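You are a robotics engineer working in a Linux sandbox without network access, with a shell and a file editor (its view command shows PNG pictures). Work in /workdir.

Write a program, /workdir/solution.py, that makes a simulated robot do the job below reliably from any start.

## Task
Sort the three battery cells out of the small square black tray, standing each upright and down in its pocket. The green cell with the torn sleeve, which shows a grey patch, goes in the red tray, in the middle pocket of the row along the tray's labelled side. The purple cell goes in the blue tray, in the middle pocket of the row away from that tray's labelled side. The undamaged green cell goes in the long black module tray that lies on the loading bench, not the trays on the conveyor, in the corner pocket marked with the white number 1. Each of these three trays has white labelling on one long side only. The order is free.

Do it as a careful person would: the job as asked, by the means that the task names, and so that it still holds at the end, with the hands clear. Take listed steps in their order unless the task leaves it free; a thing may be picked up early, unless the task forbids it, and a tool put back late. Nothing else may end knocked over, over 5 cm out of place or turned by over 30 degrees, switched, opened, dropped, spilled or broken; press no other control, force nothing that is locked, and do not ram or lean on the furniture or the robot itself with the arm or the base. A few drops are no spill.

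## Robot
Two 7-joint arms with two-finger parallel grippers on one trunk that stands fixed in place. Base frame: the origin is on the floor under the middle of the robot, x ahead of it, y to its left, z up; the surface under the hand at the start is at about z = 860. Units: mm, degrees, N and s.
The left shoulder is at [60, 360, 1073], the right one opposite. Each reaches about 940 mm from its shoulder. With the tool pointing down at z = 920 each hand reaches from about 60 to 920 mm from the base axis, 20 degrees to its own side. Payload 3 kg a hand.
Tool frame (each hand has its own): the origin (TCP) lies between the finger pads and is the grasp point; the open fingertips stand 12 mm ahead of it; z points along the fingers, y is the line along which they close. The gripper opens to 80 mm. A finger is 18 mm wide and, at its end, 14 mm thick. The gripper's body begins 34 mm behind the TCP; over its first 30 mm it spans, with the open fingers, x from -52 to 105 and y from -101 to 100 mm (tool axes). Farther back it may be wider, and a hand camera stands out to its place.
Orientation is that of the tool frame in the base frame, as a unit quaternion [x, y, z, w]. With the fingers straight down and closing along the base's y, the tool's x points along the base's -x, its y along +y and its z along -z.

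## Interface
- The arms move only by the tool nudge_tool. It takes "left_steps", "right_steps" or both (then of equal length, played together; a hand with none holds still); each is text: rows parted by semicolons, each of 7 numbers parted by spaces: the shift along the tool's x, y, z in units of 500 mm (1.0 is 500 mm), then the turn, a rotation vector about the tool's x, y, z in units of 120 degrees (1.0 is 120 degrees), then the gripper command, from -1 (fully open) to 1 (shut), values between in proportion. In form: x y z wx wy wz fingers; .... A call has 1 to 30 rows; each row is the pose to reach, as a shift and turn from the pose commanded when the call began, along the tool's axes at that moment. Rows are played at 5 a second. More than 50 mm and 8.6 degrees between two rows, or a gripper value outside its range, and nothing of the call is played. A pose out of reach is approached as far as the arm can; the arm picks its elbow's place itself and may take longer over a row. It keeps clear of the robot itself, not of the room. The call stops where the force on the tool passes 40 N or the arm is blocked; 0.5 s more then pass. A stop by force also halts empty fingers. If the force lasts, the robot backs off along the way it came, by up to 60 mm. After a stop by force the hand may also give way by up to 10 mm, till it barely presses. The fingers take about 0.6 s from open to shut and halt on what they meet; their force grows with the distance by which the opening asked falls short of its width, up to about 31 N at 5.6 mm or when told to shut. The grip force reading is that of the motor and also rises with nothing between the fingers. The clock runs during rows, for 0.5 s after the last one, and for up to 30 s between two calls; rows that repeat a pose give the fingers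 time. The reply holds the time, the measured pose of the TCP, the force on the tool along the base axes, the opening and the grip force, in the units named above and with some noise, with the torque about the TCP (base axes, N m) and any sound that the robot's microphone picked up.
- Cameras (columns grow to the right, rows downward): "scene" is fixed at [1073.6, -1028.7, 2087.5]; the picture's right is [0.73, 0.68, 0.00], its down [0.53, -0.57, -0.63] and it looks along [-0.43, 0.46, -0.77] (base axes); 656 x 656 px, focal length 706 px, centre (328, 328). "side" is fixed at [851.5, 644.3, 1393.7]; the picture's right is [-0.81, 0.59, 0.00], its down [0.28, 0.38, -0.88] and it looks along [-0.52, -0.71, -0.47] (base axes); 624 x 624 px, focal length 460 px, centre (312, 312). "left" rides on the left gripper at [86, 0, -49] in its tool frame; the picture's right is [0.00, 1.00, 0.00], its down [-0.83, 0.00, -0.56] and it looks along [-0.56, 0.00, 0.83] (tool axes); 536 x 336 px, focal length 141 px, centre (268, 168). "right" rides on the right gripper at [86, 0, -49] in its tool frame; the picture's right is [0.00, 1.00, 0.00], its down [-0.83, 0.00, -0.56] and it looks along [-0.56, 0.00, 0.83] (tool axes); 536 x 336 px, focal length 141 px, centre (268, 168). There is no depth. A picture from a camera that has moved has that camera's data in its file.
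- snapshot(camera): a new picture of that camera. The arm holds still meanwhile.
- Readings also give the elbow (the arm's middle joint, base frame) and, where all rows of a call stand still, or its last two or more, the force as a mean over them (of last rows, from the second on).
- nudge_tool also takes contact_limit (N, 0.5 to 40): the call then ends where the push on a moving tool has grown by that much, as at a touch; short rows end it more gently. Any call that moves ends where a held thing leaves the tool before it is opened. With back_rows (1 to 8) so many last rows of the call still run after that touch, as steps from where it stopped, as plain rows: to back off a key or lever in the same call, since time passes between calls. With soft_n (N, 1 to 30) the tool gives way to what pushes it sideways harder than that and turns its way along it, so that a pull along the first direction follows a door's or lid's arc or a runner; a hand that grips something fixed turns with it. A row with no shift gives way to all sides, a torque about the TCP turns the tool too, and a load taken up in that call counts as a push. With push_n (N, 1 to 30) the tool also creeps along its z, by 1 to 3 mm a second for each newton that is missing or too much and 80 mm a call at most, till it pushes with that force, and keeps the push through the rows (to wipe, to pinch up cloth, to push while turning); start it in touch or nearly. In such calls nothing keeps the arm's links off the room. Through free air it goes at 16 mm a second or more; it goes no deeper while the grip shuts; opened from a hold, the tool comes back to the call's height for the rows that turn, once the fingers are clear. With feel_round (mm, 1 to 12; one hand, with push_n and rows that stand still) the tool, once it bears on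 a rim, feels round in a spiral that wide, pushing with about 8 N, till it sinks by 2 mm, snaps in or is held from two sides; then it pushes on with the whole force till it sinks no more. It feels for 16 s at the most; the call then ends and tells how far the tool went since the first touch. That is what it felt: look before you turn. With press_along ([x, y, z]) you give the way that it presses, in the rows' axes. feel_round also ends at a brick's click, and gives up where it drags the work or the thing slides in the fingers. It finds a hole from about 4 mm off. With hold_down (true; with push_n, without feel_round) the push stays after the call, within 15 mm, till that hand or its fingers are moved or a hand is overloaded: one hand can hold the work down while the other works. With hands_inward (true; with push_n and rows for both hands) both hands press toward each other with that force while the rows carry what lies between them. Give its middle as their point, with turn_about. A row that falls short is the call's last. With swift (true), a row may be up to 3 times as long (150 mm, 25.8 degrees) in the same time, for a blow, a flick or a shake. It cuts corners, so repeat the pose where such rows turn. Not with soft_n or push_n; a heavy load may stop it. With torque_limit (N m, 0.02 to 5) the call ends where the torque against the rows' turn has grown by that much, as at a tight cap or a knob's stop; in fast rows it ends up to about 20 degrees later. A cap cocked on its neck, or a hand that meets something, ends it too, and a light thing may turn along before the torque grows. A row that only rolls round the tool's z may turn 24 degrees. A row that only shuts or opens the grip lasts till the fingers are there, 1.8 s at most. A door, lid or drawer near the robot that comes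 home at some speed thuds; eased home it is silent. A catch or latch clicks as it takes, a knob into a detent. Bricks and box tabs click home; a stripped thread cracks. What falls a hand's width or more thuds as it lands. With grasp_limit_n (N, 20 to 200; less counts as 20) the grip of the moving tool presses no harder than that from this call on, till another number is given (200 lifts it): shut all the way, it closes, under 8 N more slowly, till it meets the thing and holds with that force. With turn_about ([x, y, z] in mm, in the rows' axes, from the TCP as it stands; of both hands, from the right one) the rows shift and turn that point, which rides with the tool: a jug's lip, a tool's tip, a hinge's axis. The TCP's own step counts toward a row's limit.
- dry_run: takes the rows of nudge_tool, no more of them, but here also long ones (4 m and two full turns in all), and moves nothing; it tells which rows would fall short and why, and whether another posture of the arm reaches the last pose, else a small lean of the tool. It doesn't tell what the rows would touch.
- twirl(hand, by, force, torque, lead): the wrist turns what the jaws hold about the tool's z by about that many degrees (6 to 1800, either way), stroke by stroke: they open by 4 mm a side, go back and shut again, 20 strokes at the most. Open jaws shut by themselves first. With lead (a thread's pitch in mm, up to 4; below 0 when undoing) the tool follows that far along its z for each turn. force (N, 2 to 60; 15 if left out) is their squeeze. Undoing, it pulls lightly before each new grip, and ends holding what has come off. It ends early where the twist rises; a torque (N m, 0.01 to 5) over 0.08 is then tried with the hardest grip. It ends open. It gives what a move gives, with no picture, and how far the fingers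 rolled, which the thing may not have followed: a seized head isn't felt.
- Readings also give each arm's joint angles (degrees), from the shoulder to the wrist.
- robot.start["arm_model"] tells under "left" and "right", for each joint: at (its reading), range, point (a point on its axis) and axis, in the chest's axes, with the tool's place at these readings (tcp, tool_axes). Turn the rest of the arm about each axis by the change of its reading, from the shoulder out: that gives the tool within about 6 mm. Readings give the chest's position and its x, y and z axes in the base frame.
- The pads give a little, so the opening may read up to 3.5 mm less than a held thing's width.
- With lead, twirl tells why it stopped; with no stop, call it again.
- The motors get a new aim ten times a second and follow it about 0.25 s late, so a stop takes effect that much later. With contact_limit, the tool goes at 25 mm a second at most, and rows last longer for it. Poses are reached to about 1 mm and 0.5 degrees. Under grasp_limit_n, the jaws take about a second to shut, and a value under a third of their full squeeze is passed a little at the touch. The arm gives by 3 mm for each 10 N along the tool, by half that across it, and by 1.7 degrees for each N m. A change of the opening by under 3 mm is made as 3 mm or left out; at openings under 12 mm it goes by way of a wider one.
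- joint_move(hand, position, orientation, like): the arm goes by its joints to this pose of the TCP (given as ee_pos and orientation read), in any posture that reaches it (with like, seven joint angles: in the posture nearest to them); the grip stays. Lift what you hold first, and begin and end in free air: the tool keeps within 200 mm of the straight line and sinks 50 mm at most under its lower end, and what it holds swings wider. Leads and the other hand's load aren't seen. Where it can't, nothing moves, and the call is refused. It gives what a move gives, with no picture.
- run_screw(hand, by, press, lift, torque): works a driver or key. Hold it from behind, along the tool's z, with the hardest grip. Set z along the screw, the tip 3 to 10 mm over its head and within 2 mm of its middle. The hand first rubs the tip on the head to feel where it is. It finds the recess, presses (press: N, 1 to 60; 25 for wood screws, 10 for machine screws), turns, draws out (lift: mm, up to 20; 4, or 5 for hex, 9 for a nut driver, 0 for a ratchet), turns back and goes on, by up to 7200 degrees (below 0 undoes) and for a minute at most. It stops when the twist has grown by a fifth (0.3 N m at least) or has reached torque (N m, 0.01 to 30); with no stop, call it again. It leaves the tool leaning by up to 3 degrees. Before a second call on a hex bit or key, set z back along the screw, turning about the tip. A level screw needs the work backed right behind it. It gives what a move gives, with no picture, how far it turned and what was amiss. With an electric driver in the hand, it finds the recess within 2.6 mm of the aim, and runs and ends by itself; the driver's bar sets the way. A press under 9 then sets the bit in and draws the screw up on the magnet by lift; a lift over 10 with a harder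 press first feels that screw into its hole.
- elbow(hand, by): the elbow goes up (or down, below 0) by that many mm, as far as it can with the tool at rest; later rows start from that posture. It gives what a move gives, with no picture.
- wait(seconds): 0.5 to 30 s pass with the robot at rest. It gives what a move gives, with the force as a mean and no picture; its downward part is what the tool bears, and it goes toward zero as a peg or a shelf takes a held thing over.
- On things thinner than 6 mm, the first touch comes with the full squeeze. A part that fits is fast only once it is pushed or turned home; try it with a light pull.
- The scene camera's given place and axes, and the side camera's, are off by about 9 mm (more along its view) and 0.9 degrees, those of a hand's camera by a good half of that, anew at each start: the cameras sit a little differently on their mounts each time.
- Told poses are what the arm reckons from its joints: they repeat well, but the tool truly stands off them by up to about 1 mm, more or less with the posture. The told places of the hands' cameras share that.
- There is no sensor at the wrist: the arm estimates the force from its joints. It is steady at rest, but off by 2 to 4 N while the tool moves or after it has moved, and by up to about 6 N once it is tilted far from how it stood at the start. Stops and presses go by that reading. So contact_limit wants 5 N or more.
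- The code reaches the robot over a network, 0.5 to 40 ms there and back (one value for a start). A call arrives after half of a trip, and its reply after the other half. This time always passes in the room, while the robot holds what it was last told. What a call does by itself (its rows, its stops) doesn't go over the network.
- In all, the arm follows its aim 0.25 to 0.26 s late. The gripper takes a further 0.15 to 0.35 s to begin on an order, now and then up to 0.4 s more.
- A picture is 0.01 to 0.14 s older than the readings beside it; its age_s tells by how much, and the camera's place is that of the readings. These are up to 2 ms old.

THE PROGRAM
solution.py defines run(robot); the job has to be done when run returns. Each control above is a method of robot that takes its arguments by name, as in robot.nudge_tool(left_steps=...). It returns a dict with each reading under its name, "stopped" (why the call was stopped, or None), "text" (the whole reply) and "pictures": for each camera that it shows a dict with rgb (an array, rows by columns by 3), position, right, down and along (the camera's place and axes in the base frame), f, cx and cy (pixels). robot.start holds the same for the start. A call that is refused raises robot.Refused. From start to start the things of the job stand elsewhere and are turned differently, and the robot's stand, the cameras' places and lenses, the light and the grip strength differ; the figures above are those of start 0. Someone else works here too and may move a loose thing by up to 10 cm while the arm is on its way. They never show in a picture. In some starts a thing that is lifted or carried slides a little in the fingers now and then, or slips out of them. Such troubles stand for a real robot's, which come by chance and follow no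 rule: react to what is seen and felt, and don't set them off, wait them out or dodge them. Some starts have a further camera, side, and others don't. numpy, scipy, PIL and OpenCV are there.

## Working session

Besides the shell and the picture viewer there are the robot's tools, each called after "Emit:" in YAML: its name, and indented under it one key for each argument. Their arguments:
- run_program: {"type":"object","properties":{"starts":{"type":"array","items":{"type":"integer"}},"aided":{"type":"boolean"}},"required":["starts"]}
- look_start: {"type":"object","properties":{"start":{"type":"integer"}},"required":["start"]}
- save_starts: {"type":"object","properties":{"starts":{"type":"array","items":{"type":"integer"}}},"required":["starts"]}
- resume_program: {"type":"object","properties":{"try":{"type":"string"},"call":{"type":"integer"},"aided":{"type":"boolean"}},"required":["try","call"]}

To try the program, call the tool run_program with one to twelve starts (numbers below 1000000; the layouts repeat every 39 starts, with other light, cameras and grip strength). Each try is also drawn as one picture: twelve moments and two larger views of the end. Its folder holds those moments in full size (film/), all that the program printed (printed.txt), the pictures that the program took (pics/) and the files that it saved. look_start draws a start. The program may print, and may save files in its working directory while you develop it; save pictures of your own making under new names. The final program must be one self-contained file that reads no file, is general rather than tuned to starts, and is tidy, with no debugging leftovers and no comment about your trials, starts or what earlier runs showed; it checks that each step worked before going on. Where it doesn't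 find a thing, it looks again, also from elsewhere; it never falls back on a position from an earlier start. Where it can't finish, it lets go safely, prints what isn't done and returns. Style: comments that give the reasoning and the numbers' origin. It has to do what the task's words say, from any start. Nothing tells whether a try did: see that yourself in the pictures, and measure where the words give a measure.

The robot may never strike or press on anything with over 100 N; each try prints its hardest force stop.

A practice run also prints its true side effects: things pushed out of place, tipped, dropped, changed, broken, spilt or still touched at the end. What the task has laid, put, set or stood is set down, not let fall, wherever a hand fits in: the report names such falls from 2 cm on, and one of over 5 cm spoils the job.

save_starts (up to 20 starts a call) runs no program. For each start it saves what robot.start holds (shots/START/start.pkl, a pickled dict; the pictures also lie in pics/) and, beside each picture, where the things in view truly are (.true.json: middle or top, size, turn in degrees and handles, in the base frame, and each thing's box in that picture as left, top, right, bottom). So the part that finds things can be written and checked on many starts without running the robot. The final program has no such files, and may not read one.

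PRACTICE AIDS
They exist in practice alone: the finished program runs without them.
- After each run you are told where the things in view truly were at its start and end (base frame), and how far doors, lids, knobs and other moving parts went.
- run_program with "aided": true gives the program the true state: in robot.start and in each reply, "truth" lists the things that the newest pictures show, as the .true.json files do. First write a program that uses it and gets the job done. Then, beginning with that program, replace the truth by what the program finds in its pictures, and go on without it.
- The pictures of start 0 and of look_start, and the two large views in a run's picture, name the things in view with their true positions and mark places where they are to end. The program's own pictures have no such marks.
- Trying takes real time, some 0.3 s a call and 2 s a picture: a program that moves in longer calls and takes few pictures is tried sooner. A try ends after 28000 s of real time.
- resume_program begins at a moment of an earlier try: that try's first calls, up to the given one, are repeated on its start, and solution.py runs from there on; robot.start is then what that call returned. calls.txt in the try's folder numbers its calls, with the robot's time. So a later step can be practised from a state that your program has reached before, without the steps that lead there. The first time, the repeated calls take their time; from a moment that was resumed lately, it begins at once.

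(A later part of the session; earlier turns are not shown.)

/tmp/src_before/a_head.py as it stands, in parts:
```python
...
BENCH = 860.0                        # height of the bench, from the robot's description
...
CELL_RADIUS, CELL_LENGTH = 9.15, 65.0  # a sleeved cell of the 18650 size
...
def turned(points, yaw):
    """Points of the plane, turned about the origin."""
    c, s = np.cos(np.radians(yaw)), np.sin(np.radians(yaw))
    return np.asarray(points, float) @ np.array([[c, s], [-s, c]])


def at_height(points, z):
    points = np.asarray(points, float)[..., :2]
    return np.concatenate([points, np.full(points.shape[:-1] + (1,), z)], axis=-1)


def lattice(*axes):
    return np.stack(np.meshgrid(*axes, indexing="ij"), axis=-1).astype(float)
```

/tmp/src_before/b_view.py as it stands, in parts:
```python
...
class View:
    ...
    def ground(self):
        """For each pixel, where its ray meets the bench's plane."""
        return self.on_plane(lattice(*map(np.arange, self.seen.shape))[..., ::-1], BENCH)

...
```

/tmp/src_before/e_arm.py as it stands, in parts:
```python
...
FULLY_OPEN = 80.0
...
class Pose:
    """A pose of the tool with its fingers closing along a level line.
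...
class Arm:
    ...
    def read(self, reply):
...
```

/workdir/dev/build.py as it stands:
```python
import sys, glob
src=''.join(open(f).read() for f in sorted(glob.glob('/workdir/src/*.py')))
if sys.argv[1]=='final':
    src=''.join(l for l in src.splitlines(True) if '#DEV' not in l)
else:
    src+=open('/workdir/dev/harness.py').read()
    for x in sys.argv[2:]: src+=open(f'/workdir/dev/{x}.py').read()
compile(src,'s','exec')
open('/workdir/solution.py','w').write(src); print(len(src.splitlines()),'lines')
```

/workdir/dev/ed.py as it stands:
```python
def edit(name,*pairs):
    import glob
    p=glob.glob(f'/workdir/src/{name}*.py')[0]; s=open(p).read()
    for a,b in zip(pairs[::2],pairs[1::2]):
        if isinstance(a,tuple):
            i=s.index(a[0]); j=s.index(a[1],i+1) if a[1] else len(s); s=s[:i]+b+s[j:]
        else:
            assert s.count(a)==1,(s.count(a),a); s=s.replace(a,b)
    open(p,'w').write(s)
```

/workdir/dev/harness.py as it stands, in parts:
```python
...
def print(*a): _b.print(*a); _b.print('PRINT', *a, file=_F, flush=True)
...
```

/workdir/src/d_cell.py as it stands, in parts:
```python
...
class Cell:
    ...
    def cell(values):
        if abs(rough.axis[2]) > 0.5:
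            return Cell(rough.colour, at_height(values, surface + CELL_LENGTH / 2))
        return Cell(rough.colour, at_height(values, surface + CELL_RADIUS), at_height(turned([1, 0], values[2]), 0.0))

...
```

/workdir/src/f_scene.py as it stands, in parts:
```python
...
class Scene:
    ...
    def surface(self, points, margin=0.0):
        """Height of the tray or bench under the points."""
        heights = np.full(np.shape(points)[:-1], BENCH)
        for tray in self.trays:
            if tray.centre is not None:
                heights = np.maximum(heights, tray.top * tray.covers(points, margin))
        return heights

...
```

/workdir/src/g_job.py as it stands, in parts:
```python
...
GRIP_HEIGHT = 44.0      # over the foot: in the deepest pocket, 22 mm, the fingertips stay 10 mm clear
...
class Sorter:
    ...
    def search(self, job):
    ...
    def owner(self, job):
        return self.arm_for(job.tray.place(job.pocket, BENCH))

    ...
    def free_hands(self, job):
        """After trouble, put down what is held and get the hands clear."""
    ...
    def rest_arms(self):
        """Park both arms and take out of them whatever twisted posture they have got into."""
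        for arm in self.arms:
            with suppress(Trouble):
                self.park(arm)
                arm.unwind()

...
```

Emit:
run_program:
  starts: [42,45,47,50,57,71,76,63]
  aided: true

```text
start 42: the program ran to its end; ended at 377 s after 338 calls; force stops 0; side effects: none; picture: runs/023_start42/film.png
truly, at the start (base frame, mm): torn battery cell middle [334.0, 104.0, 898.0], turned -179.0 degrees; reject tray middle front pocket top [352.0, 316.0, 864.0], turned 93.0 degrees; purple battery cell middle [478.0, 103.0, 898.0], turned 178.0 degrees; sample tray middle back pocket top [524.0, 437.0, 864.0], turned 145.0 degrees; green battery cell middle [323.0, -20.0, 898.0], turned 180.0 degrees; module tray front left corner pocket top [363.0, -614.0, 866.0], turned -16.0 degrees; tester contact lid middle [767.0, 355.0, 1004.0], turned to 100.0 degrees (shut 0.0, open 100.0); tester power switch middle [674.0, 451.0, 912.0], turned to 0.0 degrees (shut 0.0, open 90.0); sample tray middle [509.0, 448.0, 873.0], turned 145.0 degrees; kitchen scale tare button middle [709.0, -395.0, 879.0], slid to -0.0 (shut 0.0, open 2.0); kitchen scale middle [795.0, -340.0, 869.0], turned -90.0 degrees; scan button middle [782.0, -468.0, 890.0], slid to -0.0 (shut 0.0, open 4.0); reject tray middle [353.0, 298.0, 873.0], turned 93.0 degrees; code reader middle [787.0, -468.0, 876.0], turned 180.0 degrees; cell tester plug middle [917.0, 200.0, 955.0], turned -90.0 degrees; cell tester cord middle [869.0, 241.0, 875.0]
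truly, at the end (base frame, mm): torn battery cell middle [353.0, 315.0, 896.0], turned -177.0 degrees; reject tray middle front pocket top [352.0, 315.0, 864.0], turned 93.0 degrees; purple battery cell middle [523.0, 437.0, 896.0], turned 176.0 degrees; sample tray middle back pocket top [524.0, 437.0, 864.0], turned 145.0 degrees; green battery cell middle [363.0, -615.0, 898.0], turned 179.0 degrees; module tray front left corner pocket top [363.0, -615.0, 866.0], turned -16.0 degrees; sample tray middle [509.0, 448.0, 873.0], turned 145.0 degrees; module tray middle [363.0, -371.0, 870.0], turned -16.0 degrees; tester power switch middle [674.0, 451.0, 912.0], turned to 0.0 degrees (shut 0.0, open 90.0); reject tray middle [353.0, 297.0, 873.0], turned 93.0 degrees
truly, parts that move: tester contact lid turns from 0 (shut) to 100 (open) degrees: 100 at the start, 100 to 100 on the way, 100 at the end; tester power switch turns from 0 (shut) to 90 (open) degrees: 0 at the start, 0 to 0 on the way, 0 at the end; kitchen scale tare button slides from 0 (shut) to 2 (open) mm: -0 at the start, -0 to -0 on the way, -0 at the end; scan button slides from 0 (shut) to 4 (open) mm: -0 at the start, -0 to -0 on the way, -0 at the end; charger mode switch turns from -60 (shut) to 60 (open) degrees: 0 at the start, 0 to 0 on the way, 0 at the end
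purple cell: the cell has slid in the fingers; looking again
purple cell: the cell has slid in the fingers; looking again
The torn green cell stands in the red tray.
The purple cell stands in the blue tray.
The undamaged green cell stands in the module tray.

start 45: the program ran to its end; ended at 270 s after 238 calls; force stops 0; side effects: none; picture: runs/023_start45/film.png
truly, at the start (base frame, mm): torn battery cell middle [321.0, 62.0, 898.0], turned -179.0 degrees; reject tray middle front pocket top [289.0, 230.0, 864.0], turned 180.0 degrees; purple battery cell middle [465.0, 61.0, 898.0], turned 178.0 degrees; sample tray middle back pocket top [391.0, 209.0, 864.0], turned 0.0 degrees; green battery cell middle [310.0, -62.0, 898.0], turned 180.0 degrees; module tray front left corner pocket top [418.0, -240.0, 866.0], turned 164.0 degrees; sample tray middle [409.0, 209.0, 873.0], turned 0.0 degrees; tester contact lid middle [817.0, 405.0, 1004.0], turned to 100.0 degrees (shut 0.0, open 100.0); kitchen scale tare button middle [759.0, -345.0, 879.0], slid to -0.0 (shut 0.0, open 2.0); kitchen scale middle [845.0, -290.0, 869.0], turned -90.0 degrees; reject tray middle [307.0, 230.0, 873.0], turned 180.0 degrees; tester power switch middle [724.0, 501.0, 912.0], turned to 0.0 degrees (shut 0.0, open 90.0); spare tray middle [387.0, 0.0, 870.0], turned 180.0 degrees
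truly, at the end (base frame, mm): torn battery cell middle [287.0, 229.0, 896.0], turned -180.0 degrees; reject tray middle front pocket top [288.0, 230.0, 864.0], turned 180.0 degrees; purple battery cell middle [390.0, 209.0, 896.0], turned 178.0 degrees; sample tray middle back pocket top [390.0, 209.0, 864.0], turned 0.0 degrees; green battery cell middle [416.0, -241.0, 898.0], turned -174.0 degrees; module tray front left corner pocket top [417.0, -240.0, 866.0], turned 164.0 degrees; module tray middle [416.0, -485.0, 870.0], turned 164.0 degrees; tester power switch middle [724.0, 501.0, 912.0], turned to 0.0 degrees (shut 0.0, open 90.0)
truly, parts that move: tester contact lid turns from 0 (shut) to 100 (open) degrees: 100 at the start, 100 to 100 on the way, 100 at the end; kitchen scale tare button slides from 0 (shut) to 2 (open) mm: -0 at the start, -0 to -0 on the way, -0 at the end; tester power switch turns from 0 (shut) to 90 (open) degrees: 0 at the start, 0 to 0 on the way, 0 at the end; charger start button slides from 0 (shut) to 4 (open) mm: -0 at the start, -0 to -0 on the way, -0 at the end; charger mode switch turns from -60 (shut) to 60 (open) degrees: 0 at the start, 0 to 0 on the way, 0 at the end; scan button slides from 0 (shut) to 4 (open) mm: -0 at the start, -0 to -0 on the way, -0 at the end; charger lid turns from 0 (shut) to 100 (open) degrees: 100 at the start, 100 to 100 on the way, 100 at the end
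The torn green cell stands in the red tray.
The purple cell stands in the blue tray.
The undamaged green cell stands in the module tray.

start 47: the program ran to its end; ended at 295 s after 274 calls; force stops 0; side effects: none; picture: runs/023_start47/film.png
truly, at the start (base frame, mm): torn battery cell middle [384.0, 43.0, 898.0], turned -179.0 degrees; reject tray middle front pocket top [406.0, 435.0, 864.0], turned 77.0 degrees; purple battery cell middle [528.0, 42.0, 898.0], turned 178.0 degrees; sample tray middle back pocket top [380.0, 233.0, 864.0], turned 167.0 degrees; green battery cell middle [373.0, -81.0, 898.0], turned 180.0 degrees; module tray front left corner pocket top [386.0, -419.0, 866.0], turned -180.0 degrees; tester contact lid middle [817.0, 305.0, 1004.0], turned to 100.0 degrees (shut 0.0, open 100.0); tester power switch middle [724.0, 401.0, 912.0], turned to 0.0 degrees (shut 0.0, open 90.0); reject tray middle [402.0, 418.0, 873.0], turned 77.0 degrees; spare tray middle [450.0, -19.0, 870.0], turned 180.0 degrees; sample tray middle [362.0, 237.0, 873.0], turned 167.0 degrees
truly, at the end (base frame, mm): torn battery cell middle [405.0, 436.0, 896.0], turned -134.0 degrees; reject tray middle front pocket top [406.0, 435.0, 864.0], turned 78.0 degrees; purple battery cell middle [380.0, 233.0, 896.0], turned 177.0 degrees; sample tray middle back pocket top [380.0, 233.0, 864.0], turned 167.0 degrees; green battery cell middle [386.0, -419.0, 898.0], turned -179.0 degrees; module tray front left corner pocket top [386.0, -419.0, 866.0], turned -180.0 degrees; module tray middle [454.0, -653.0, 870.0], turned -180.0 degrees; reject tray middle [402.0, 418.0, 873.0], turned 78.0 degrees
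truly, parts that move: tester contact lid turns from 0 (shut) to 100 (open) degrees: 100 at the start, 100 to 100 on the way, 100 at the end; tester power switch turns from 0 (shut) to 90 (open) degrees: 0 at the start, 0 to 0 on the way, 0 at the end; kitchen scale tare button slides from 0 (shut) to 2 (open) mm: -0 at the start, -0 to -0 on the way, -0 at the end; scan button slides from 0 (shut) to 4 (open) mm: -0 at the start, -0 to -0 on the way, -0 at the end
torn green cell: the cell has left the fingers; looking again
The torn green cell stands in the red tray.
The purple cell stands in the blue tray.
The undamaged green cell stands in the module tray.

start 50: the program ran to its end; ended at 396 s after 364 calls; force stops 0; side effects: none; picture: runs/023_start50/film.png
truly, at the start (base frame, mm): torn battery cell middle [402.0, 12.0, 898.0], turned -179.0 degrees; reject tray middle front pocket top [490.0, 420.0, 864.0], turned 104.0 degrees; purple battery cell middle [546.0, 11.0, 898.0], turned 178.0 degrees; sample tray middle back pocket top [767.0, 86.0, 864.0], turned -116.0 degrees; green battery cell middle [391.0, -112.0, 898.0], turned 180.0 degrees; module tray front left corner pocket top [353.0, -801.0, 866.0], turned -4.0 degrees; tester contact pin middle [756.0, 355.0, 1026.0], slid to -0.0 (shut 0.0, open 4.0); tester contact lid middle [767.0, 355.0, 1004.0], turned to 100.0 degrees (shut 0.0, open 100.0); kitchen scale tare button middle [709.0, -395.0, 879.0], slid to -0.0 (shut 0.0, open 2.0); cell tester plug middle [917.0, 200.0, 955.0], turned -90.0 degrees; sample tray middle [759.0, 70.0, 873.0], turned -116.0 degrees; kitchen scale middle [795.0, -340.0, 869.0], turned -90.0 degrees; cell tester cord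 middle [869.0, 241.0, 875.0]; tester power switch middle [674.0, 451.0, 912.0], turned to 0.0 degrees (shut 0.0, open 90.0); spare tray middle [468.0, -50.0, 870.0], turned 180.0 degrees; reject tray middle [494.0, 403.0, 873.0], turned 104.0 degrees
truly, at the end (base frame, mm): torn battery cell middle [491.0, 420.0, 896.0], turned 179.0 degrees; reject tray middle front pocket top [490.0, 420.0, 864.0], turned 104.0 degrees; purple battery cell middle [766.0, 86.0, 896.0], turned 172.0 degrees; sample tray middle back pocket top [766.0, 86.0, 864.0], turned -116.0 degrees; green battery cell middle [354.0, -801.0, 898.0], turned 176.0 degrees; module tray front left corner pocket top [353.0, -801.0, 866.0], turned -4.0 degrees; module tray middle [303.0, -562.0, 870.0], turned -4.0 degrees; reject tray middle [495.0, 403.0, 873.0], turned 104.0 degrees; tester power switch middle [674.0, 451.0, 912.0], turned to 0.0 degrees (shut 0.0, open 90.0)
truly, parts that move: tester contact pin slides from 0 (shut) to 4 (open) mm: -0 at the start, -0 to -0 on the way, -0 at the end; tester contact lid turns from 0 (shut) to 100 (open) degrees: 100 at the start, 100 to 100 on the way, 100 at the end; kitchen scale tare button slides from 0 (shut) to 2 (open) mm: -0 at the start, -0 to -0 on the way, -0 at the end; tester power switch turns from 0 (shut) to 90 (open) degrees: 0 at the start, 0 to 0 on the way, 0 at the end; scan button slides from 0 (shut) to 4 (open) mm: -0 at the start, -0 to -0 on the way, -0 at the end; charger start button slides from 0 (shut) to 4 (open) mm: -0 at the start, -0 to -0 on the way, -0 at the end; charger mode switch turns from -60 (shut) to 60 (open) degrees: 0 at the start, 0 to 0 on the way, 0 at the end; charger lid turns from 0 (shut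) to 100 (open) degrees: 100 at the start, 100 to 100 on the way, 100 at the end
torn green cell: the cell has slid in the fingers; looking again
purple cell: the cell has left the fingers; looking again
undamaged green cell: the cell has slid in the fingers; looking again
The torn green cell stands in the red tray.
The purple cell stands in the blue tray.
The undamaged green cell stands in the module tray.

start 57: the program ran to its end; ended at 335 s after 305 calls; force stops 0; side effects: none; picture: runs/023_start57/film.png
truly, at the start (base frame, mm): torn battery cell middle [433.0, 12.0, 898.0], turned -179.0 degrees; reject tray middle front pocket top [382.0, 414.0, 864.0], turned 113.0 degrees; purple battery cell middle [578.0, 12.0, 898.0], turned 178.0 degrees; sample tray middle back pocket top [755.0, 78.0, 864.0], turned 20.0 degrees; green battery cell middle [423.0, -112.0, 898.0], turned 180.0 degrees; module tray front left corner pocket top [444.0, -772.0, 866.0], turned -18.0 degrees; spare tray middle [500.0, -50.0, 870.0], turned 180.0 degrees; module tray middle [454.0, -528.0, 870.0], turned -18.0 degrees; kitchen scale tare button middle [809.0, -345.0, 879.0], slid to -0.0 (shut 0.0, open 2.0); sample tray middle [772.0, 84.0, 873.0], turned 20.0 degrees; reject tray middle [389.0, 397.0, 873.0], turned 113.0 degrees; kitchen scale middle [895.0, -290.0, 869.0], turned -90.0 degrees; tester contact pin middle [856.0, 405.0, 1026.0], slid to -0.0 (shut 0.0, open 4.0)
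truly, at the end (base frame, mm): torn battery cell middle [383.0, 414.0, 896.0], turned -179.0 degrees; reject tray middle front pocket top [382.0, 414.0, 864.0], turned 113.0 degrees; purple battery cell middle [755.0, 78.0, 896.0], turned 173.0 degrees; sample tray middle back pocket top [755.0, 78.0, 864.0], turned 20.0 degrees; green battery cell middle [444.0, -772.0, 898.0], turned -180.0 degrees; module tray front left corner pocket top [444.0, -772.0, 866.0], turned -18.0 degrees; module tray middle [454.0, -528.0, 870.0], turned -18.0 degrees; reject tray middle [389.0, 398.0, 873.0], turned 113.0 degrees
truly, parts that move: kitchen scale tare button slides from 0 (shut) to 2 (open) mm: -0 at the start, -0 to -0 on the way, -0 at the end; tester contact pin slides from 0 (shut) to 4 (open) mm: -0 at the start, -0 to -0 on the way, -0 at the end; tester power switch turns from 0 (shut) to 90 (open) degrees: 0 at the start, 0 to 0 on the way, 0 at the end; tester contact lid turns from 0 (shut) to 100 (open) degrees: 100 at the start, 100 to 100 on the way, 100 at the end; scan button slides from 0 (shut) to 4 (open) mm: -0 at the start, -0 to -0 on the way, -0 at the end; charger start button slides from 0 (shut) to 4 (open) mm: -0 at the start, -0 to -0 on the way, -0 at the end; charger mode switch turns from -60 (shut) to 60 (open) degrees: 0 at the start, 0 to 0 on the way, 0 at the end; charger lid turns from 0 (shut) to 100 (open) degrees: 100 at the start, 100 to 100 on the way, 100 at the end
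purple cell: the cell has slid in the fingers; looking again
The torn green cell stands in the red tray.
The purple cell stands in the blue tray.
The undamaged green cell stands in the module tray.

start 71: the program ran to its end; ended at 649 s after 557 calls; force stops 0; side effects: none; picture: runs/023_start71/film.png
truly, at the start (base frame, mm): torn battery cell middle [333.0, 32.0, 898.0], turned -179.0 degrees; reject tray middle front pocket top [461.0, 183.0, 864.0], turned 107.0 degrees; purple battery cell middle [478.0, 32.0, 898.0], turned 178.0 degrees; sample tray middle back pocket top [551.0, 313.0, 864.0], turned 89.0 degrees; green battery cell middle [323.0, -92.0, 898.0], turned 180.0 degrees; module tray front left corner pocket top [551.0, -823.0, 866.0], turned -5.0 degrees; reject tray middle [466.0, 166.0, 873.0], turned 107.0 degrees; sample tray middle [551.0, 331.0, 873.0], turned 89.0 degrees; tester contact lid middle [767.0, 405.0, 1004.0], turned to 100.0 degrees (shut 0.0, open 100.0); spare tray middle [400.0, -30.0, 870.0], turned 180.0 degrees; cell tester plug middle [917.0, 250.0, 955.0], turned -90.0 degrees; kitchen scale tare button middle [709.0, -345.0, 879.0], slid to -0.0 (shut 0.0, open 2.0); tester power switch middle [674.0, 501.0, 912.0], turned to 0.0 degrees (shut 0.0, open 90.0); cell tester cord middle [869.0, 292.0, 875.0]
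truly, at the end (base frame, mm): torn battery cell middle [461.0, 183.0, 896.0], turned -180.0 degrees; reject tray middle front pocket top [461.0, 183.0, 864.0], turned 107.0 degrees; purple battery cell middle [551.0, 313.0, 896.0], turned 178.0 degrees; sample tray middle back pocket top [550.0, 313.0, 864.0], turned 89.0 degrees; green battery cell middle [552.0, -822.0, 898.0], turned -100.0 degrees; module tray front left corner pocket top [552.0, -823.0, 866.0], turned -5.0 degrees; module tray middle [505.0, -583.0, 870.0], turned -5.0 degrees; tester power switch middle [674.0, 501.0, 912.0], turned to 0.0 degrees (shut 0.0, open 90.0); charger start button middle [655.0, -816.0, 904.0], slid to -0.0 (shut 0.0, open 4.0); sample tray middle [551.0, 331.0, 873.0], turned 89.0 degrees
truly, parts that move: tester contact lid turns from 0 (shut) to 100 (open) degrees: 100 at the start, 100 to 100 on the way, 100 at the end; kitchen scale tare button slides from 0 (shut) to 2 (open) mm: -0 at the start, -0 to -0 on the way, -0 at the end; tester power switch turns from 0 (shut) to 90 (open) degrees: 0 at the start, 0 to 0 on the way, 0 at the end; charger start button slides from 0 (shut) to 4 (open) mm: -0 at the start, -0 to -0 on the way, -0 at the end; scan button slides from 0 (shut) to 4 (open) mm: -0 at the start, -0 to -0 on the way, -0 at the end; charger mode switch turns from -60 (shut) to 60 (open) degrees: 0 at the start, 0 to 0 on the way, 0 at the end; charger lid turns from 0 (shut) to 100 (open) degrees: 100 at the start, 100 to 100 on the way, 100 at the end; charger left contact pin slides from 0 (shut) to 4 (open) mm: -0 at the start, -0 to -0 on the way, -0 at the end
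undamaged green cell: the cell has left the fingers; looking again
undamaged green cell: the cell has left the fingers; looking again
undamaged green cell: the cell has left the fingers; looking again
undamaged green cell: the cell has moved; looking again
The torn green cell stands in the red tray.
The purple cell stands in the blue tray.
The undamaged green cell stands in the module tray.

start 76: the program ran to its end; ended at 345 s after 317 calls; force stops 0; side effects: none; picture: runs/023_start76/film.png
truly, at the start (base frame, mm): torn battery cell middle [368.0, 62.0, 898.0], turned -179.0 degrees; reject tray middle front pocket top [437.0, 220.0, 864.0], turned 21.0 degrees; purple battery cell middle [512.0, 61.0, 898.0], turned 178.0 degrees; sample tray middle back pocket top [608.0, 389.0, 864.0], turned -118.0 degrees; green battery cell middle [357.0, -62.0, 898.0], turned 180.0 degrees; module tray front left corner pocket top [543.0, -650.0, 866.0], turned 5.0 degrees; tester contact lid middle [867.0, 405.0, 1004.0], turned to 100.0 degrees (shut 0.0, open 100.0); sample tray middle [599.0, 373.0, 873.0], turned -118.0 degrees; reject tray middle [420.0, 214.0, 873.0], turned 21.0 degrees; module tray middle [455.0, -422.0, 870.0], turned 5.0 degrees; kitchen scale tare button middle [809.0, -345.0, 879.0], slid to -0.0 (shut 0.0, open 2.0); tester power switch middle [774.0, 501.0, 912.0], turned to 0.0 degrees (shut 0.0, open 90.0); spare tray middle [434.0, 0.0, 870.0], turned 180.0 degrees; cell tester plug middle [1017.0, 250.0, 955.0], turned -90.0 degrees
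truly, at the end (base frame, mm): torn battery cell middle [438.0, 219.0, 896.0], turned -179.0 degrees; reject tray middle front pocket top [437.0, 220.0, 864.0], turned 21.0 degrees; purple battery cell middle [609.0, 390.0, 896.0], turned -171.0 degrees; sample tray middle back pocket top [609.0, 389.0, 864.0], turned -116.0 degrees; green battery cell middle [543.0, -650.0, 898.0], turned -180.0 degrees; module tray front left corner pocket top [543.0, -650.0, 866.0], turned 5.0 degrees; module tray middle [455.0, -422.0, 870.0], turned 5.0 degrees; sample tray middle [601.0, 373.0, 873.0], turned -116.0 degrees
truly, parts that move: tester contact lid turns from 0 (shut) to 100 (open) degrees: 100 at the start, 100 to 100 on the way, 100 at the end; kitchen scale tare button slides from 0 (shut) to 2 (open) mm: -0 at the start, -0 to -0 on the way, -0 at the end; tester power switch turns from 0 (shut) to 90 (open) degrees: 0 at the start, 0 to 0 on the way, 0 at the end; charger start button slides from 0 (shut) to 4 (open) mm: -0 at the start, -0 to -0 on the way, -0 at the end; scan button slides from 0 (shut) to 4 (open) mm: -0 at the start, -0 to -0 on the way, -0 at the end; charger mode switch turns from -60 (shut) to 60 (open) degrees: 0 at the start, 0 to 0 on the way, 0 at the end; charger lid turns from 0 (shut) to 100 (open) degrees: 100 at the start, 100 to 100 on the way, 100 at the end
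undamaged green cell: the cell has slid in the fingers; looking again
The torn green cell stands in the red tray.
The purple cell stands in the blue tray.
The undamaged green cell stands in the module tray.

start 63: the program ran to its end; ended at 274 s after 251 calls; force stops 0; side effects: none; picture: runs/023_start63/film.png
truly, at the start (base frame, mm): torn battery cell middle [584.0, 50.0, 898.0], turned -179.0 degrees; reject tray middle front pocket top [546.0, 377.0, 864.0], turned 26.0 degrees; purple battery cell middle [728.0, 49.0, 898.0], turned 178.0 degrees; sample tray middle back pocket top [554.0, 186.0, 864.0], turned 125.0 degrees; green battery cell middle [573.0, -74.0, 898.0], turned 180.0 degrees; module tray front left corner pocket top [519.0, -397.0, 866.0], turned 177.0 degrees; sample tray middle [543.0, 201.0, 873.0], turned 125.0 degrees; reject tray middle [530.0, 369.0, 873.0], turned 26.0 degrees; spare tray middle [650.0, -12.0, 870.0], turned 180.0 degrees
truly, at the end (base frame, mm): torn battery cell middle [546.0, 378.0, 896.0], turned 180.0 degrees; reject tray middle front pocket top [546.0, 377.0, 864.0], turned 27.0 degrees; purple battery cell middle [553.0, 186.0, 896.0], turned 179.0 degrees; sample tray middle back pocket top [554.0, 186.0, 864.0], turned 125.0 degrees; green battery cell middle [519.0, -397.0, 898.0], turned 179.0 degrees; module tray front left corner pocket top [519.0, -397.0, 866.0], turned 177.0 degrees; module tray middle [575.0, -634.0, 870.0], turned 177.0 degrees; reject tray middle [530.0, 369.0, 873.0], turned 27.0 degrees
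truly, parts that move: tester power switch turns from 0 (shut) to 90 (open) degrees: 0 at the start, 0 to 0 on the way, 0 at the end; tester contact lid turns from 0 (shut) to 100 (open) degrees: 100 at the start, 100 to 100 on the way, 100 at the end; kitchen scale tare button slides from 0 (shut) to 2 (open) mm: -0 at the start, -0 to -0 on the way, -0 at the end
The torn green cell stands in the red tray.
The purple cell stands in the blue tray.
The undamaged green cell stands in the module tray.
```

```bash
cd /workdir/dev; cat > lifts.py <<'E'
import re,glob,sys,numpy as np
for f in sorted(glob.glob(f'/workdir/runs/{sys.argv[1]}*/dbg.txt')):
    L=open(f).read().split('\n'); T={}; n=0; out=[]
    for i,l in enumerate(L):
        m=re.match(r'(\d+) ([LR]) (\d+) t (\S+) (\[.*?\]) F .* w (\S+) (\S+)',l)
        if m: p=np.array(eval(m[5])); call=m[1]
        m=re.match(r'\s+TRUE (\w+) battery cell (\[.*\])',l)
        if m: T[m[1]]=np.array(eval(m[2]))
        if 'held fit' in l or l.strip()=='lift':
            c=min(T.values(),key=lambda c:np.linalg.norm(c-p)); true=p[2]-c[2]+32.5
        if 'held fit' in l:
            n+=1; m=re.match(r'\s+hold \[(.*?)\] \[(.*?)\]',L[i+1])
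            if m:
                est=np.linalg.norm([float(x) for x in m[2].split()])
                if abs(est-true)>3: out.append(f'{call}:est{est:.0f}/true{true:.0f}')
            else: out.append(f'{call}:None({l.split("fit")[1]})/true{true:.0f}')
        if l.strip()=='lift': out.append(f'{call}:LIFT true{true:.0f}')
    print(f.split('/')[-2],n,out)
E
python3 lifts.py 023; sed -n 150,175p ../src/d_cell.py
```

```text
023_start42 38 []
023_start45 18 ['215:LIFT true59']
023_start47 24 []
023_start50 38 []
023_start57 34 []
023_start63 23 []
023_start71 43 ['248:LIFT true42', '332:LIFT true42', '384:LIFT true59', '420:LIFT true39']
023_start76 38 []
    strength = np.clip(view.strength(cell.colour), 0, 2)
    for reach in (9, 3, 2):
        points, outward = side_edges(view, cell)
        pixels = view.project(points)
        steps = np.arange(-reach - 1, reach + 1.01, 0.1)
        probes = (pixels[:, None] + steps[:, None] * outward[:, None]).astype(np.float32)
        profile = cv2.remap(strength, probes, None, cv2.INTER_CUBIC)
        fall = profile[:, :-20] - profile[:, 20:]
        edges = pixels + steps[10 + fall.argmax(axis=1), None] * outward
        sharp = (fall.max(axis=1) > 0.12) & (points[:, 2] > surface + 2)

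        def misses(change, start=cell):
            return np.sum((view.project(side_edges(view, start.nudged(change))[0]) - edges) * outward, axis=1)[sharp]

        fit = least_squares(lambda change, start=cell: np.r_[np.arctan(misses(change)), strain(start.nudged(change))],
                            np.zeros(5), ftol=1e-4)
        miss = np.median(np.abs(misses(fit.x))) if sharp.mean() > 0.35 else np.inf
        cell = cell.nudged(fit.x)
    note('held fit', round(miss, 2), round(sharp.mean(), 2))  #DEV
    return cell if miss < 1.2 else None


def cell_in(tray, pocket, colour):
    return Cell(colour, tray.place(pocket, tray.floor + CELL_LENGTH / 2))
```

```bash
cd /workdir; cat src/b_view.py; sed -n 176,240p src/d_cell.py; python3 dev/build.py final; python3 -m pyflakes solution.py 2>&1 | head; awk 'length>120{print FILENAME":"FNR": "length}' src/*.py | wc -l; grep -v "#DEV" -h src/*.py | awk 'length>120'
```

```text
# ---------------------------------------------------------------- pictures

class View:
    """A picture of a hand camera, with the pose that it was taken from.

    Colours are divided by the bench's, so the bench reads about (1, 1, 1)
    whatever the light and the camera's colour cast.
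    """

    def __init__(self, picture, white, mount):
        self.rgb = picture["rgb"].astype(np.float32) / np.float32(white)
        self.focal = picture["f"]
        self.middle = np.array([picture["cx"], picture["cy"]]) - 0.5
        self.told_origin = np.array(picture["position"], float)
        told_axes = np.array([picture[key] for key in ("right", "down", "along")]).T
        self.told_axes = Rotation.from_matrix(told_axes).as_matrix()
        self.grey = self.rgb.mean(axis=2)
        self.seen = np.ones(self.grey.shape, np.uint8)
        self.sleeves = self.sleeve_mask("green") | self.sleeve_mask("purple")
        self.set_mount(mount)

    def set_mount(self, mount):
        """Apply the camera's mounting error: a shift and a turn along its own axes."""
        self.mount = np.array(mount)
        self.origin = self.told_origin + self.told_axes @ mount[:3]
        self.axes = self.told_axes @ Rotation.from_rotvec(mount[3:], degrees=True).as_matrix()

    def project(self, points):
        local = (points - self.origin) @ self.axes
        return self.middle + self.focal * local[..., :2] / np.maximum(local[..., 2:], 1.0)

    def rays(self, pixels):
        return unit(at_height((pixels - self.middle) / self.focal, 1.0) @ self.axes.T)

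    def on_plane(self, pixels, z):
        rays = self.rays(pixels)
        return self.origin + rays * (z - self.origin[2]) / np.minimum(rays[..., 2:], -1e-3)

    def ground(self):
        """For each pixel, where its ray meets the bench's plane."""
        return self.on_plane(lattice(*map(np.arange, self.seen.shape))[..., ::-1], BENCH)

    def steepness(self, points):
        """Sine of the angle at which the camera looks down on the points."""
        return unit(self.origin - points)[..., 2]

    def outline(self, points, grow=0):
        """Mask of the convex body with these corners, widened by some pixels."""
        hull = cv2.convexHull(np.round(self.project(points.reshape(-1, 3))).astype(np.int32))
        mask = cv2.fillConvexPoly(np.zeros_like(self.seen), hull, 1)
        return cv2.dilate(mask, np.ones((2 * grow + 1,) * 2, np.uint8)) > 0

    def sample(self, image, points, hidden=None):
        """Values of an image at a 2-D array of places; NaN where the camera does not see them."""
        pixels = self.project(points).astype(np.float32)
        seen = self.seen if hidden is None else self.seen & ~hidden
        values = cv2.remap(image, pixels, None, cv2.INTER_LINEAR, borderMode=cv2.BORDER_REPLICATE)
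        values[cv2.remap(seen, pixels, None, cv2.INTER_NEAREST) == 0] = np.nan
        return values

    def strength(self, colour):
        """How much each pixel shows of a colour: about 1 on the thing, 0 or less on the bench.

        The divisors are the things' colours as measured against the bench.
        """
        red, green, blue = cv2.split(self.rgb)
        if colour == "red":
            return (red - np.maximum(green, blue)) / 0.5
        if colour == "blue":        # the second term keeps purple out
            return (blue - red - 2 * np.maximum(red - green, 0)) / 0.3
        if colour == "green":       # the bench is 15 % bluer than white; the last term keeps teal out
            return (green - 1.15 * blue - 4 * np.maximum(blue - red, 0)) / 0.5
        if colour == "purple":
            return np.minimum(2 * (red - green), blue - green) / 0.35
        brightest, dullest = self.rgb.max(axis=2), self.rgb.min(axis=2)
        return (0.8 - brightest - (brightest - dullest)) / 0.5      # black: dark and without hue

    def sleeve_core(self, colour):
        """Pixels that surely show a sleeve. Yellow is left out here alone, since a red tray tints green that way."""
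        return ndimage.binary_opening((self.strength(colour) > 0.35) & (self.rgb.argmax(axis=2) > 0))

    def sleeve_mask(self, colour):
        """Where cells of a colour show, with their blurred edges."""
        return ndimage.binary_fill_holes(ndimage.binary_dilation(self.sleeve_core(colour), iterations=2))

def head_offset(views, cell):
    """By how much a standing cell's head is higher than thought: where its rim is the sharpest edge in all views."""
    rises = np.arange(-10.0, 25.0)
    heads = cell.head + rises[:, None, None] * UP
    steps = [np.subtract(*(view.sample(view.rgb, heads + at_height((CELL_RADIUS + side) * CIRCLE, 0.0))
                           for side in (-1.3, 1.3))) for view in views]
    return rises[np.argmax(np.nansum(np.sqrt(np.linalg.norm(steps, axis=-1)), axis=(0, 2)))]


def standing_cells(views, tray, colour):
    """The cells of a colour in the tray: one by one, that whose side is best filled with it. Ends may glare white."""
    masks = np.array([view.sleeve_mask(colour) for view in views])
    cells = [cell_in(tray, pocket, colour) for pocket in tray.pockets]
    shapes = [np.array([view.outline(cell.rims(tray.top)) & (view.seen > 0) for view in views]) for cell in cells]
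    sides = [shape & ~np.array([view.outline(cell.rims(cell.head[2])) for view in views])
             for cell, shape in zip(cells, shapes)]
    found = []
    while True:
        filled = [masks[side].sum() / (side.sum() + 30) for side in sides]
        note("standing", colour, np.sort(filled)[-3:])  #DEV
        if max(filled) < 0.35:      # the torn sleeve still fills 0.6, a neighbour's blurred edge 0.15
            return found
        found.append(cells[np.argmax(filled)])
        masks &= ~shapes[np.argmax(filled)]


def bare_sectors(views, cell):
    """For each 10 degrees round a standing cell, the share of its middle part without sleeve; NaN if unseen."""
    normals = at_height(CIRCLE, 0.0)
    points = cell.centre + np.linspace(-10, 20, 16)[:, None, None] * UP + CELL_RADIUS * normals
    shares, sharpest = np.full(len(CIRCLE), np.nan), np.full(len(CIRCLE), 0.2)
    for view in views:
        sight = view.origin - cell.centre
        sharpness = view.focal * (normals @ sight) / (sight @ sight)        # pixels to the mm
        share = np.clip(2 - view.sample(view.strength(cell.colour), points) / 0.2, 0, 1).mean(axis=0)
        better = (sharpness > sharpest) & (CIRCLE @ unit(sight[:2]) > 0.7) & np.isfinite(share)
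        shares[better], sharpest[better] = share[better], sharpness[better]
    return shares


def ring_contrast(view, cell):
    """How much paler the cell's head is 5 mm from its middle than at its rim; NaN if the view misses it.

    The white ring that belongs at the foot gives 1.6 or more, the plain metal end 1.2 or less unless it glares.
    """
    rings = np.arange(0.5, 9)[:, None, None] * CIRCLE @ cell.across
    shifts = lattice(*[np.arange(-4, 4.1, 0.5)] * 2).reshape(-1, 2) @ cell.across
    # Centred on the end, the colours differ from ring to ring and not within a ring.
    colours = max((view.sample(view.rgb, cell.head + shift + rings) for shift in shifts),
                  key=lambda rgb: rgb.mean(axis=1).var(axis=0).sum() - 0.5 * rgb.var(axis=1).mean(axis=0).sum())
    pale = colours.mean(axis=1).min(axis=1)
    note("ring", pale, pale[4:6].mean() / pale[7:].mean())  #DEV
    return pale[4:6].mean() / pale[7:].mean()

1522 lines
python3.13: No module named pyflakes
11
    spots = side * lattice([85], tray.pockets[::16, 1]).reshape(-1, 1, 2) + lattice(range(-3, 4), range(-2, 3)).reshape(-1, 2)
        return replace(self, centre=self.centre + change[:3], axis=unit(self.axis + np.radians(change[3:]) @ self.across))
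        points.append(cell.centre + along[:, None] * cell.axis + CELL_RADIUS * np.c_[np.cos(angle), np.sin(angle)] @ frame)
        counts = np.bincount(patches[(self.surface(ground, 60) > BENCH) & (ground[..., 0] > foremost + 50)], minlength=1)
                depth += np.maximum(CELL_RADIUS + 4 - np.linalg.norm(offsets - np.outer(along, job.cell.axis), axis=1), 0)
        """The nearer arm, unless the place is too near for it even with the tool leaning, and the other one gets there."""
                yield Pose(cell.centre - np.sign(slant) * (GRIP_HEIGHT - CELL_LENGTH / 2) * cell.axis, yaw, pitch), opening
                yield Pose(cell.centre + at_height(turned([aside, 0], yaw), 7.0 if pitch else 6.0), yaw, pitch), FULLY_OPEN
```

```bash
cd /workdir/dev; cat > e45.py <<'E'
from ed import edit
edit('a_','''def unit(vector):''','''FAILURES = (Trouble, ValueError, cv2.error)     # the last two come from fits to a picture that shows nothing of use


def unit(vector):''',
"""BENCH = 860.0                        # height""","""BENCH = 860.0                           # height""",
"""9.15, 65.0  # a""","""9.15, 65.0   # a""")
edit('c_',"""    spots = side * lattice([85], tray.pockets[::16, 1]).reshape(-1, 1, 2) + lattice(range(-3, 4), range(-2, 3)).reshape(-1, 2)
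""","""    patch = lattice(range(-3, 4), range(-2, 3)).reshape(-1, 2)
    spots = side * lattice([85], tray.pockets[::16, 1]).reshape(-1, 1, 2) + patch
""")
edit('d_',"""        return replace(self, centre=self.centre + change[:3], axis=unit(self.axis + np.radians(change[3:]) @ self.across))
""","""        axis = unit(self.axis + np.radians(change[3:]) @ self.across)
        return replace(self, centre=self.centre + change[:3], axis=axis)
""",
"""        points.append(cell.centre + along[:, None] * cell.axis + CELL_RADIUS * np.c_[np.cos(angle), np.sin(angle)] @ frame)
""","""        radial = CELL_RADIUS * np.c_[np.cos(angle), np.sin(angle)] @ frame
        points.append(cell.centre + along[:, None] * cell.axis + radial)
""")
edit('f_',"""        counts = np.bincount(patches[(self.surface(ground, 60) > BENCH) & (ground[..., 0] > foremost + 50)], minlength=1)
""","""        by_trays = (self.surface(ground, 60) > BENCH) & (ground[..., 0] > foremost + 50)
        counts = np.bincount(patches[by_trays], minlength=1)
""",
"""                depth += np.maximum(CELL_RADIUS + 4 - np.linalg.norm(offsets - np.outer(along, job.cell.axis), axis=1), 0)
""","""                distances = np.linalg.norm(offsets - np.outer(along, job.cell.axis), axis=1)
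                depth += np.maximum(CELL_RADIUS + 4 - distances, 0)
""")
edit('g_','''"""The nearer arm, unless the place is too near for it even with the tool leaning, and the other one gets there."""''',
'''"""The nearer arm, unless the place is too near for it (225 mm) and the other one gets there (770 mm)."""''',
"""                yield Pose(cell.centre - np.sign(slant) * (GRIP_HEIGHT - CELL_LENGTH / 2) * cell.axis, yaw, pitch), opening
""","""                shift = -np.sign(slant) * (GRIP_HEIGHT - CELL_LENGTH / 2)
                yield Pose(cell.centre + shift * cell.axis, yaw, pitch), opening
""",
"""                yield Pose(cell.centre + at_height(turned([aside, 0], yaw), 7.0 if pitch else 6.0), yaw, pitch), FULLY_OPEN
""","""                offset = at_height(turned([aside, 0], yaw), 7.0 if pitch else 6.0)      # the tips clear the bench
                yield Pose(cell.centre + offset, yaw, pitch), FULLY_OPEN
""",
"""LEAN = 21.0             # pitched further with the camera down, the gripper's body meets the bench
ALL_ROUND = np.arange(-180, 180, 15)
RING = 1.35             # between the ring contrasts of a cell's two ends
SIDEWAYS = 74.0         # the same for a pitch with the camera up, holding a standing cell by its top
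""","""LEAN = 21.0             # pitched further with the camera down, the gripper's body meets the bench
SIDEWAYS = 74.0         # the same for a pitch with the camera up, holding a standing cell by its top
RING = 1.35             # between the ring contrasts of a cell's two ends
ALL_ROUND = np.arange(-180, 180, 15)
""",
"""            except Trouble as trouble:
                self.free_hands(job)""","""            except FAILURES as trouble:
                self.free_hands(job)""",
"""        except Trouble as trouble:
            self.rest_arms()""","""        except FAILURES as trouble:
            self.rest_arms()""",
"""    def search(self, job):
""","""    def search(self, job):
        \"\"\"Look over the whole bench for the cell's colour and inspect what shows; tell whether it was found.\"\"\"
""",
"""    def owner(self, job):
""","""    def owner(self, job):
        \"\"\"The arm that is to set the cell in; the other one can only put it down within that arm's reach.\"\"\"
""")
E
python3 e45.py; cd ..; grep -v "#DEV" -h src/*.py | awk 'length>120'; python3 dev/build.py dev; cp -r src /tmp/src_v024
```

```text
1591 lines
```

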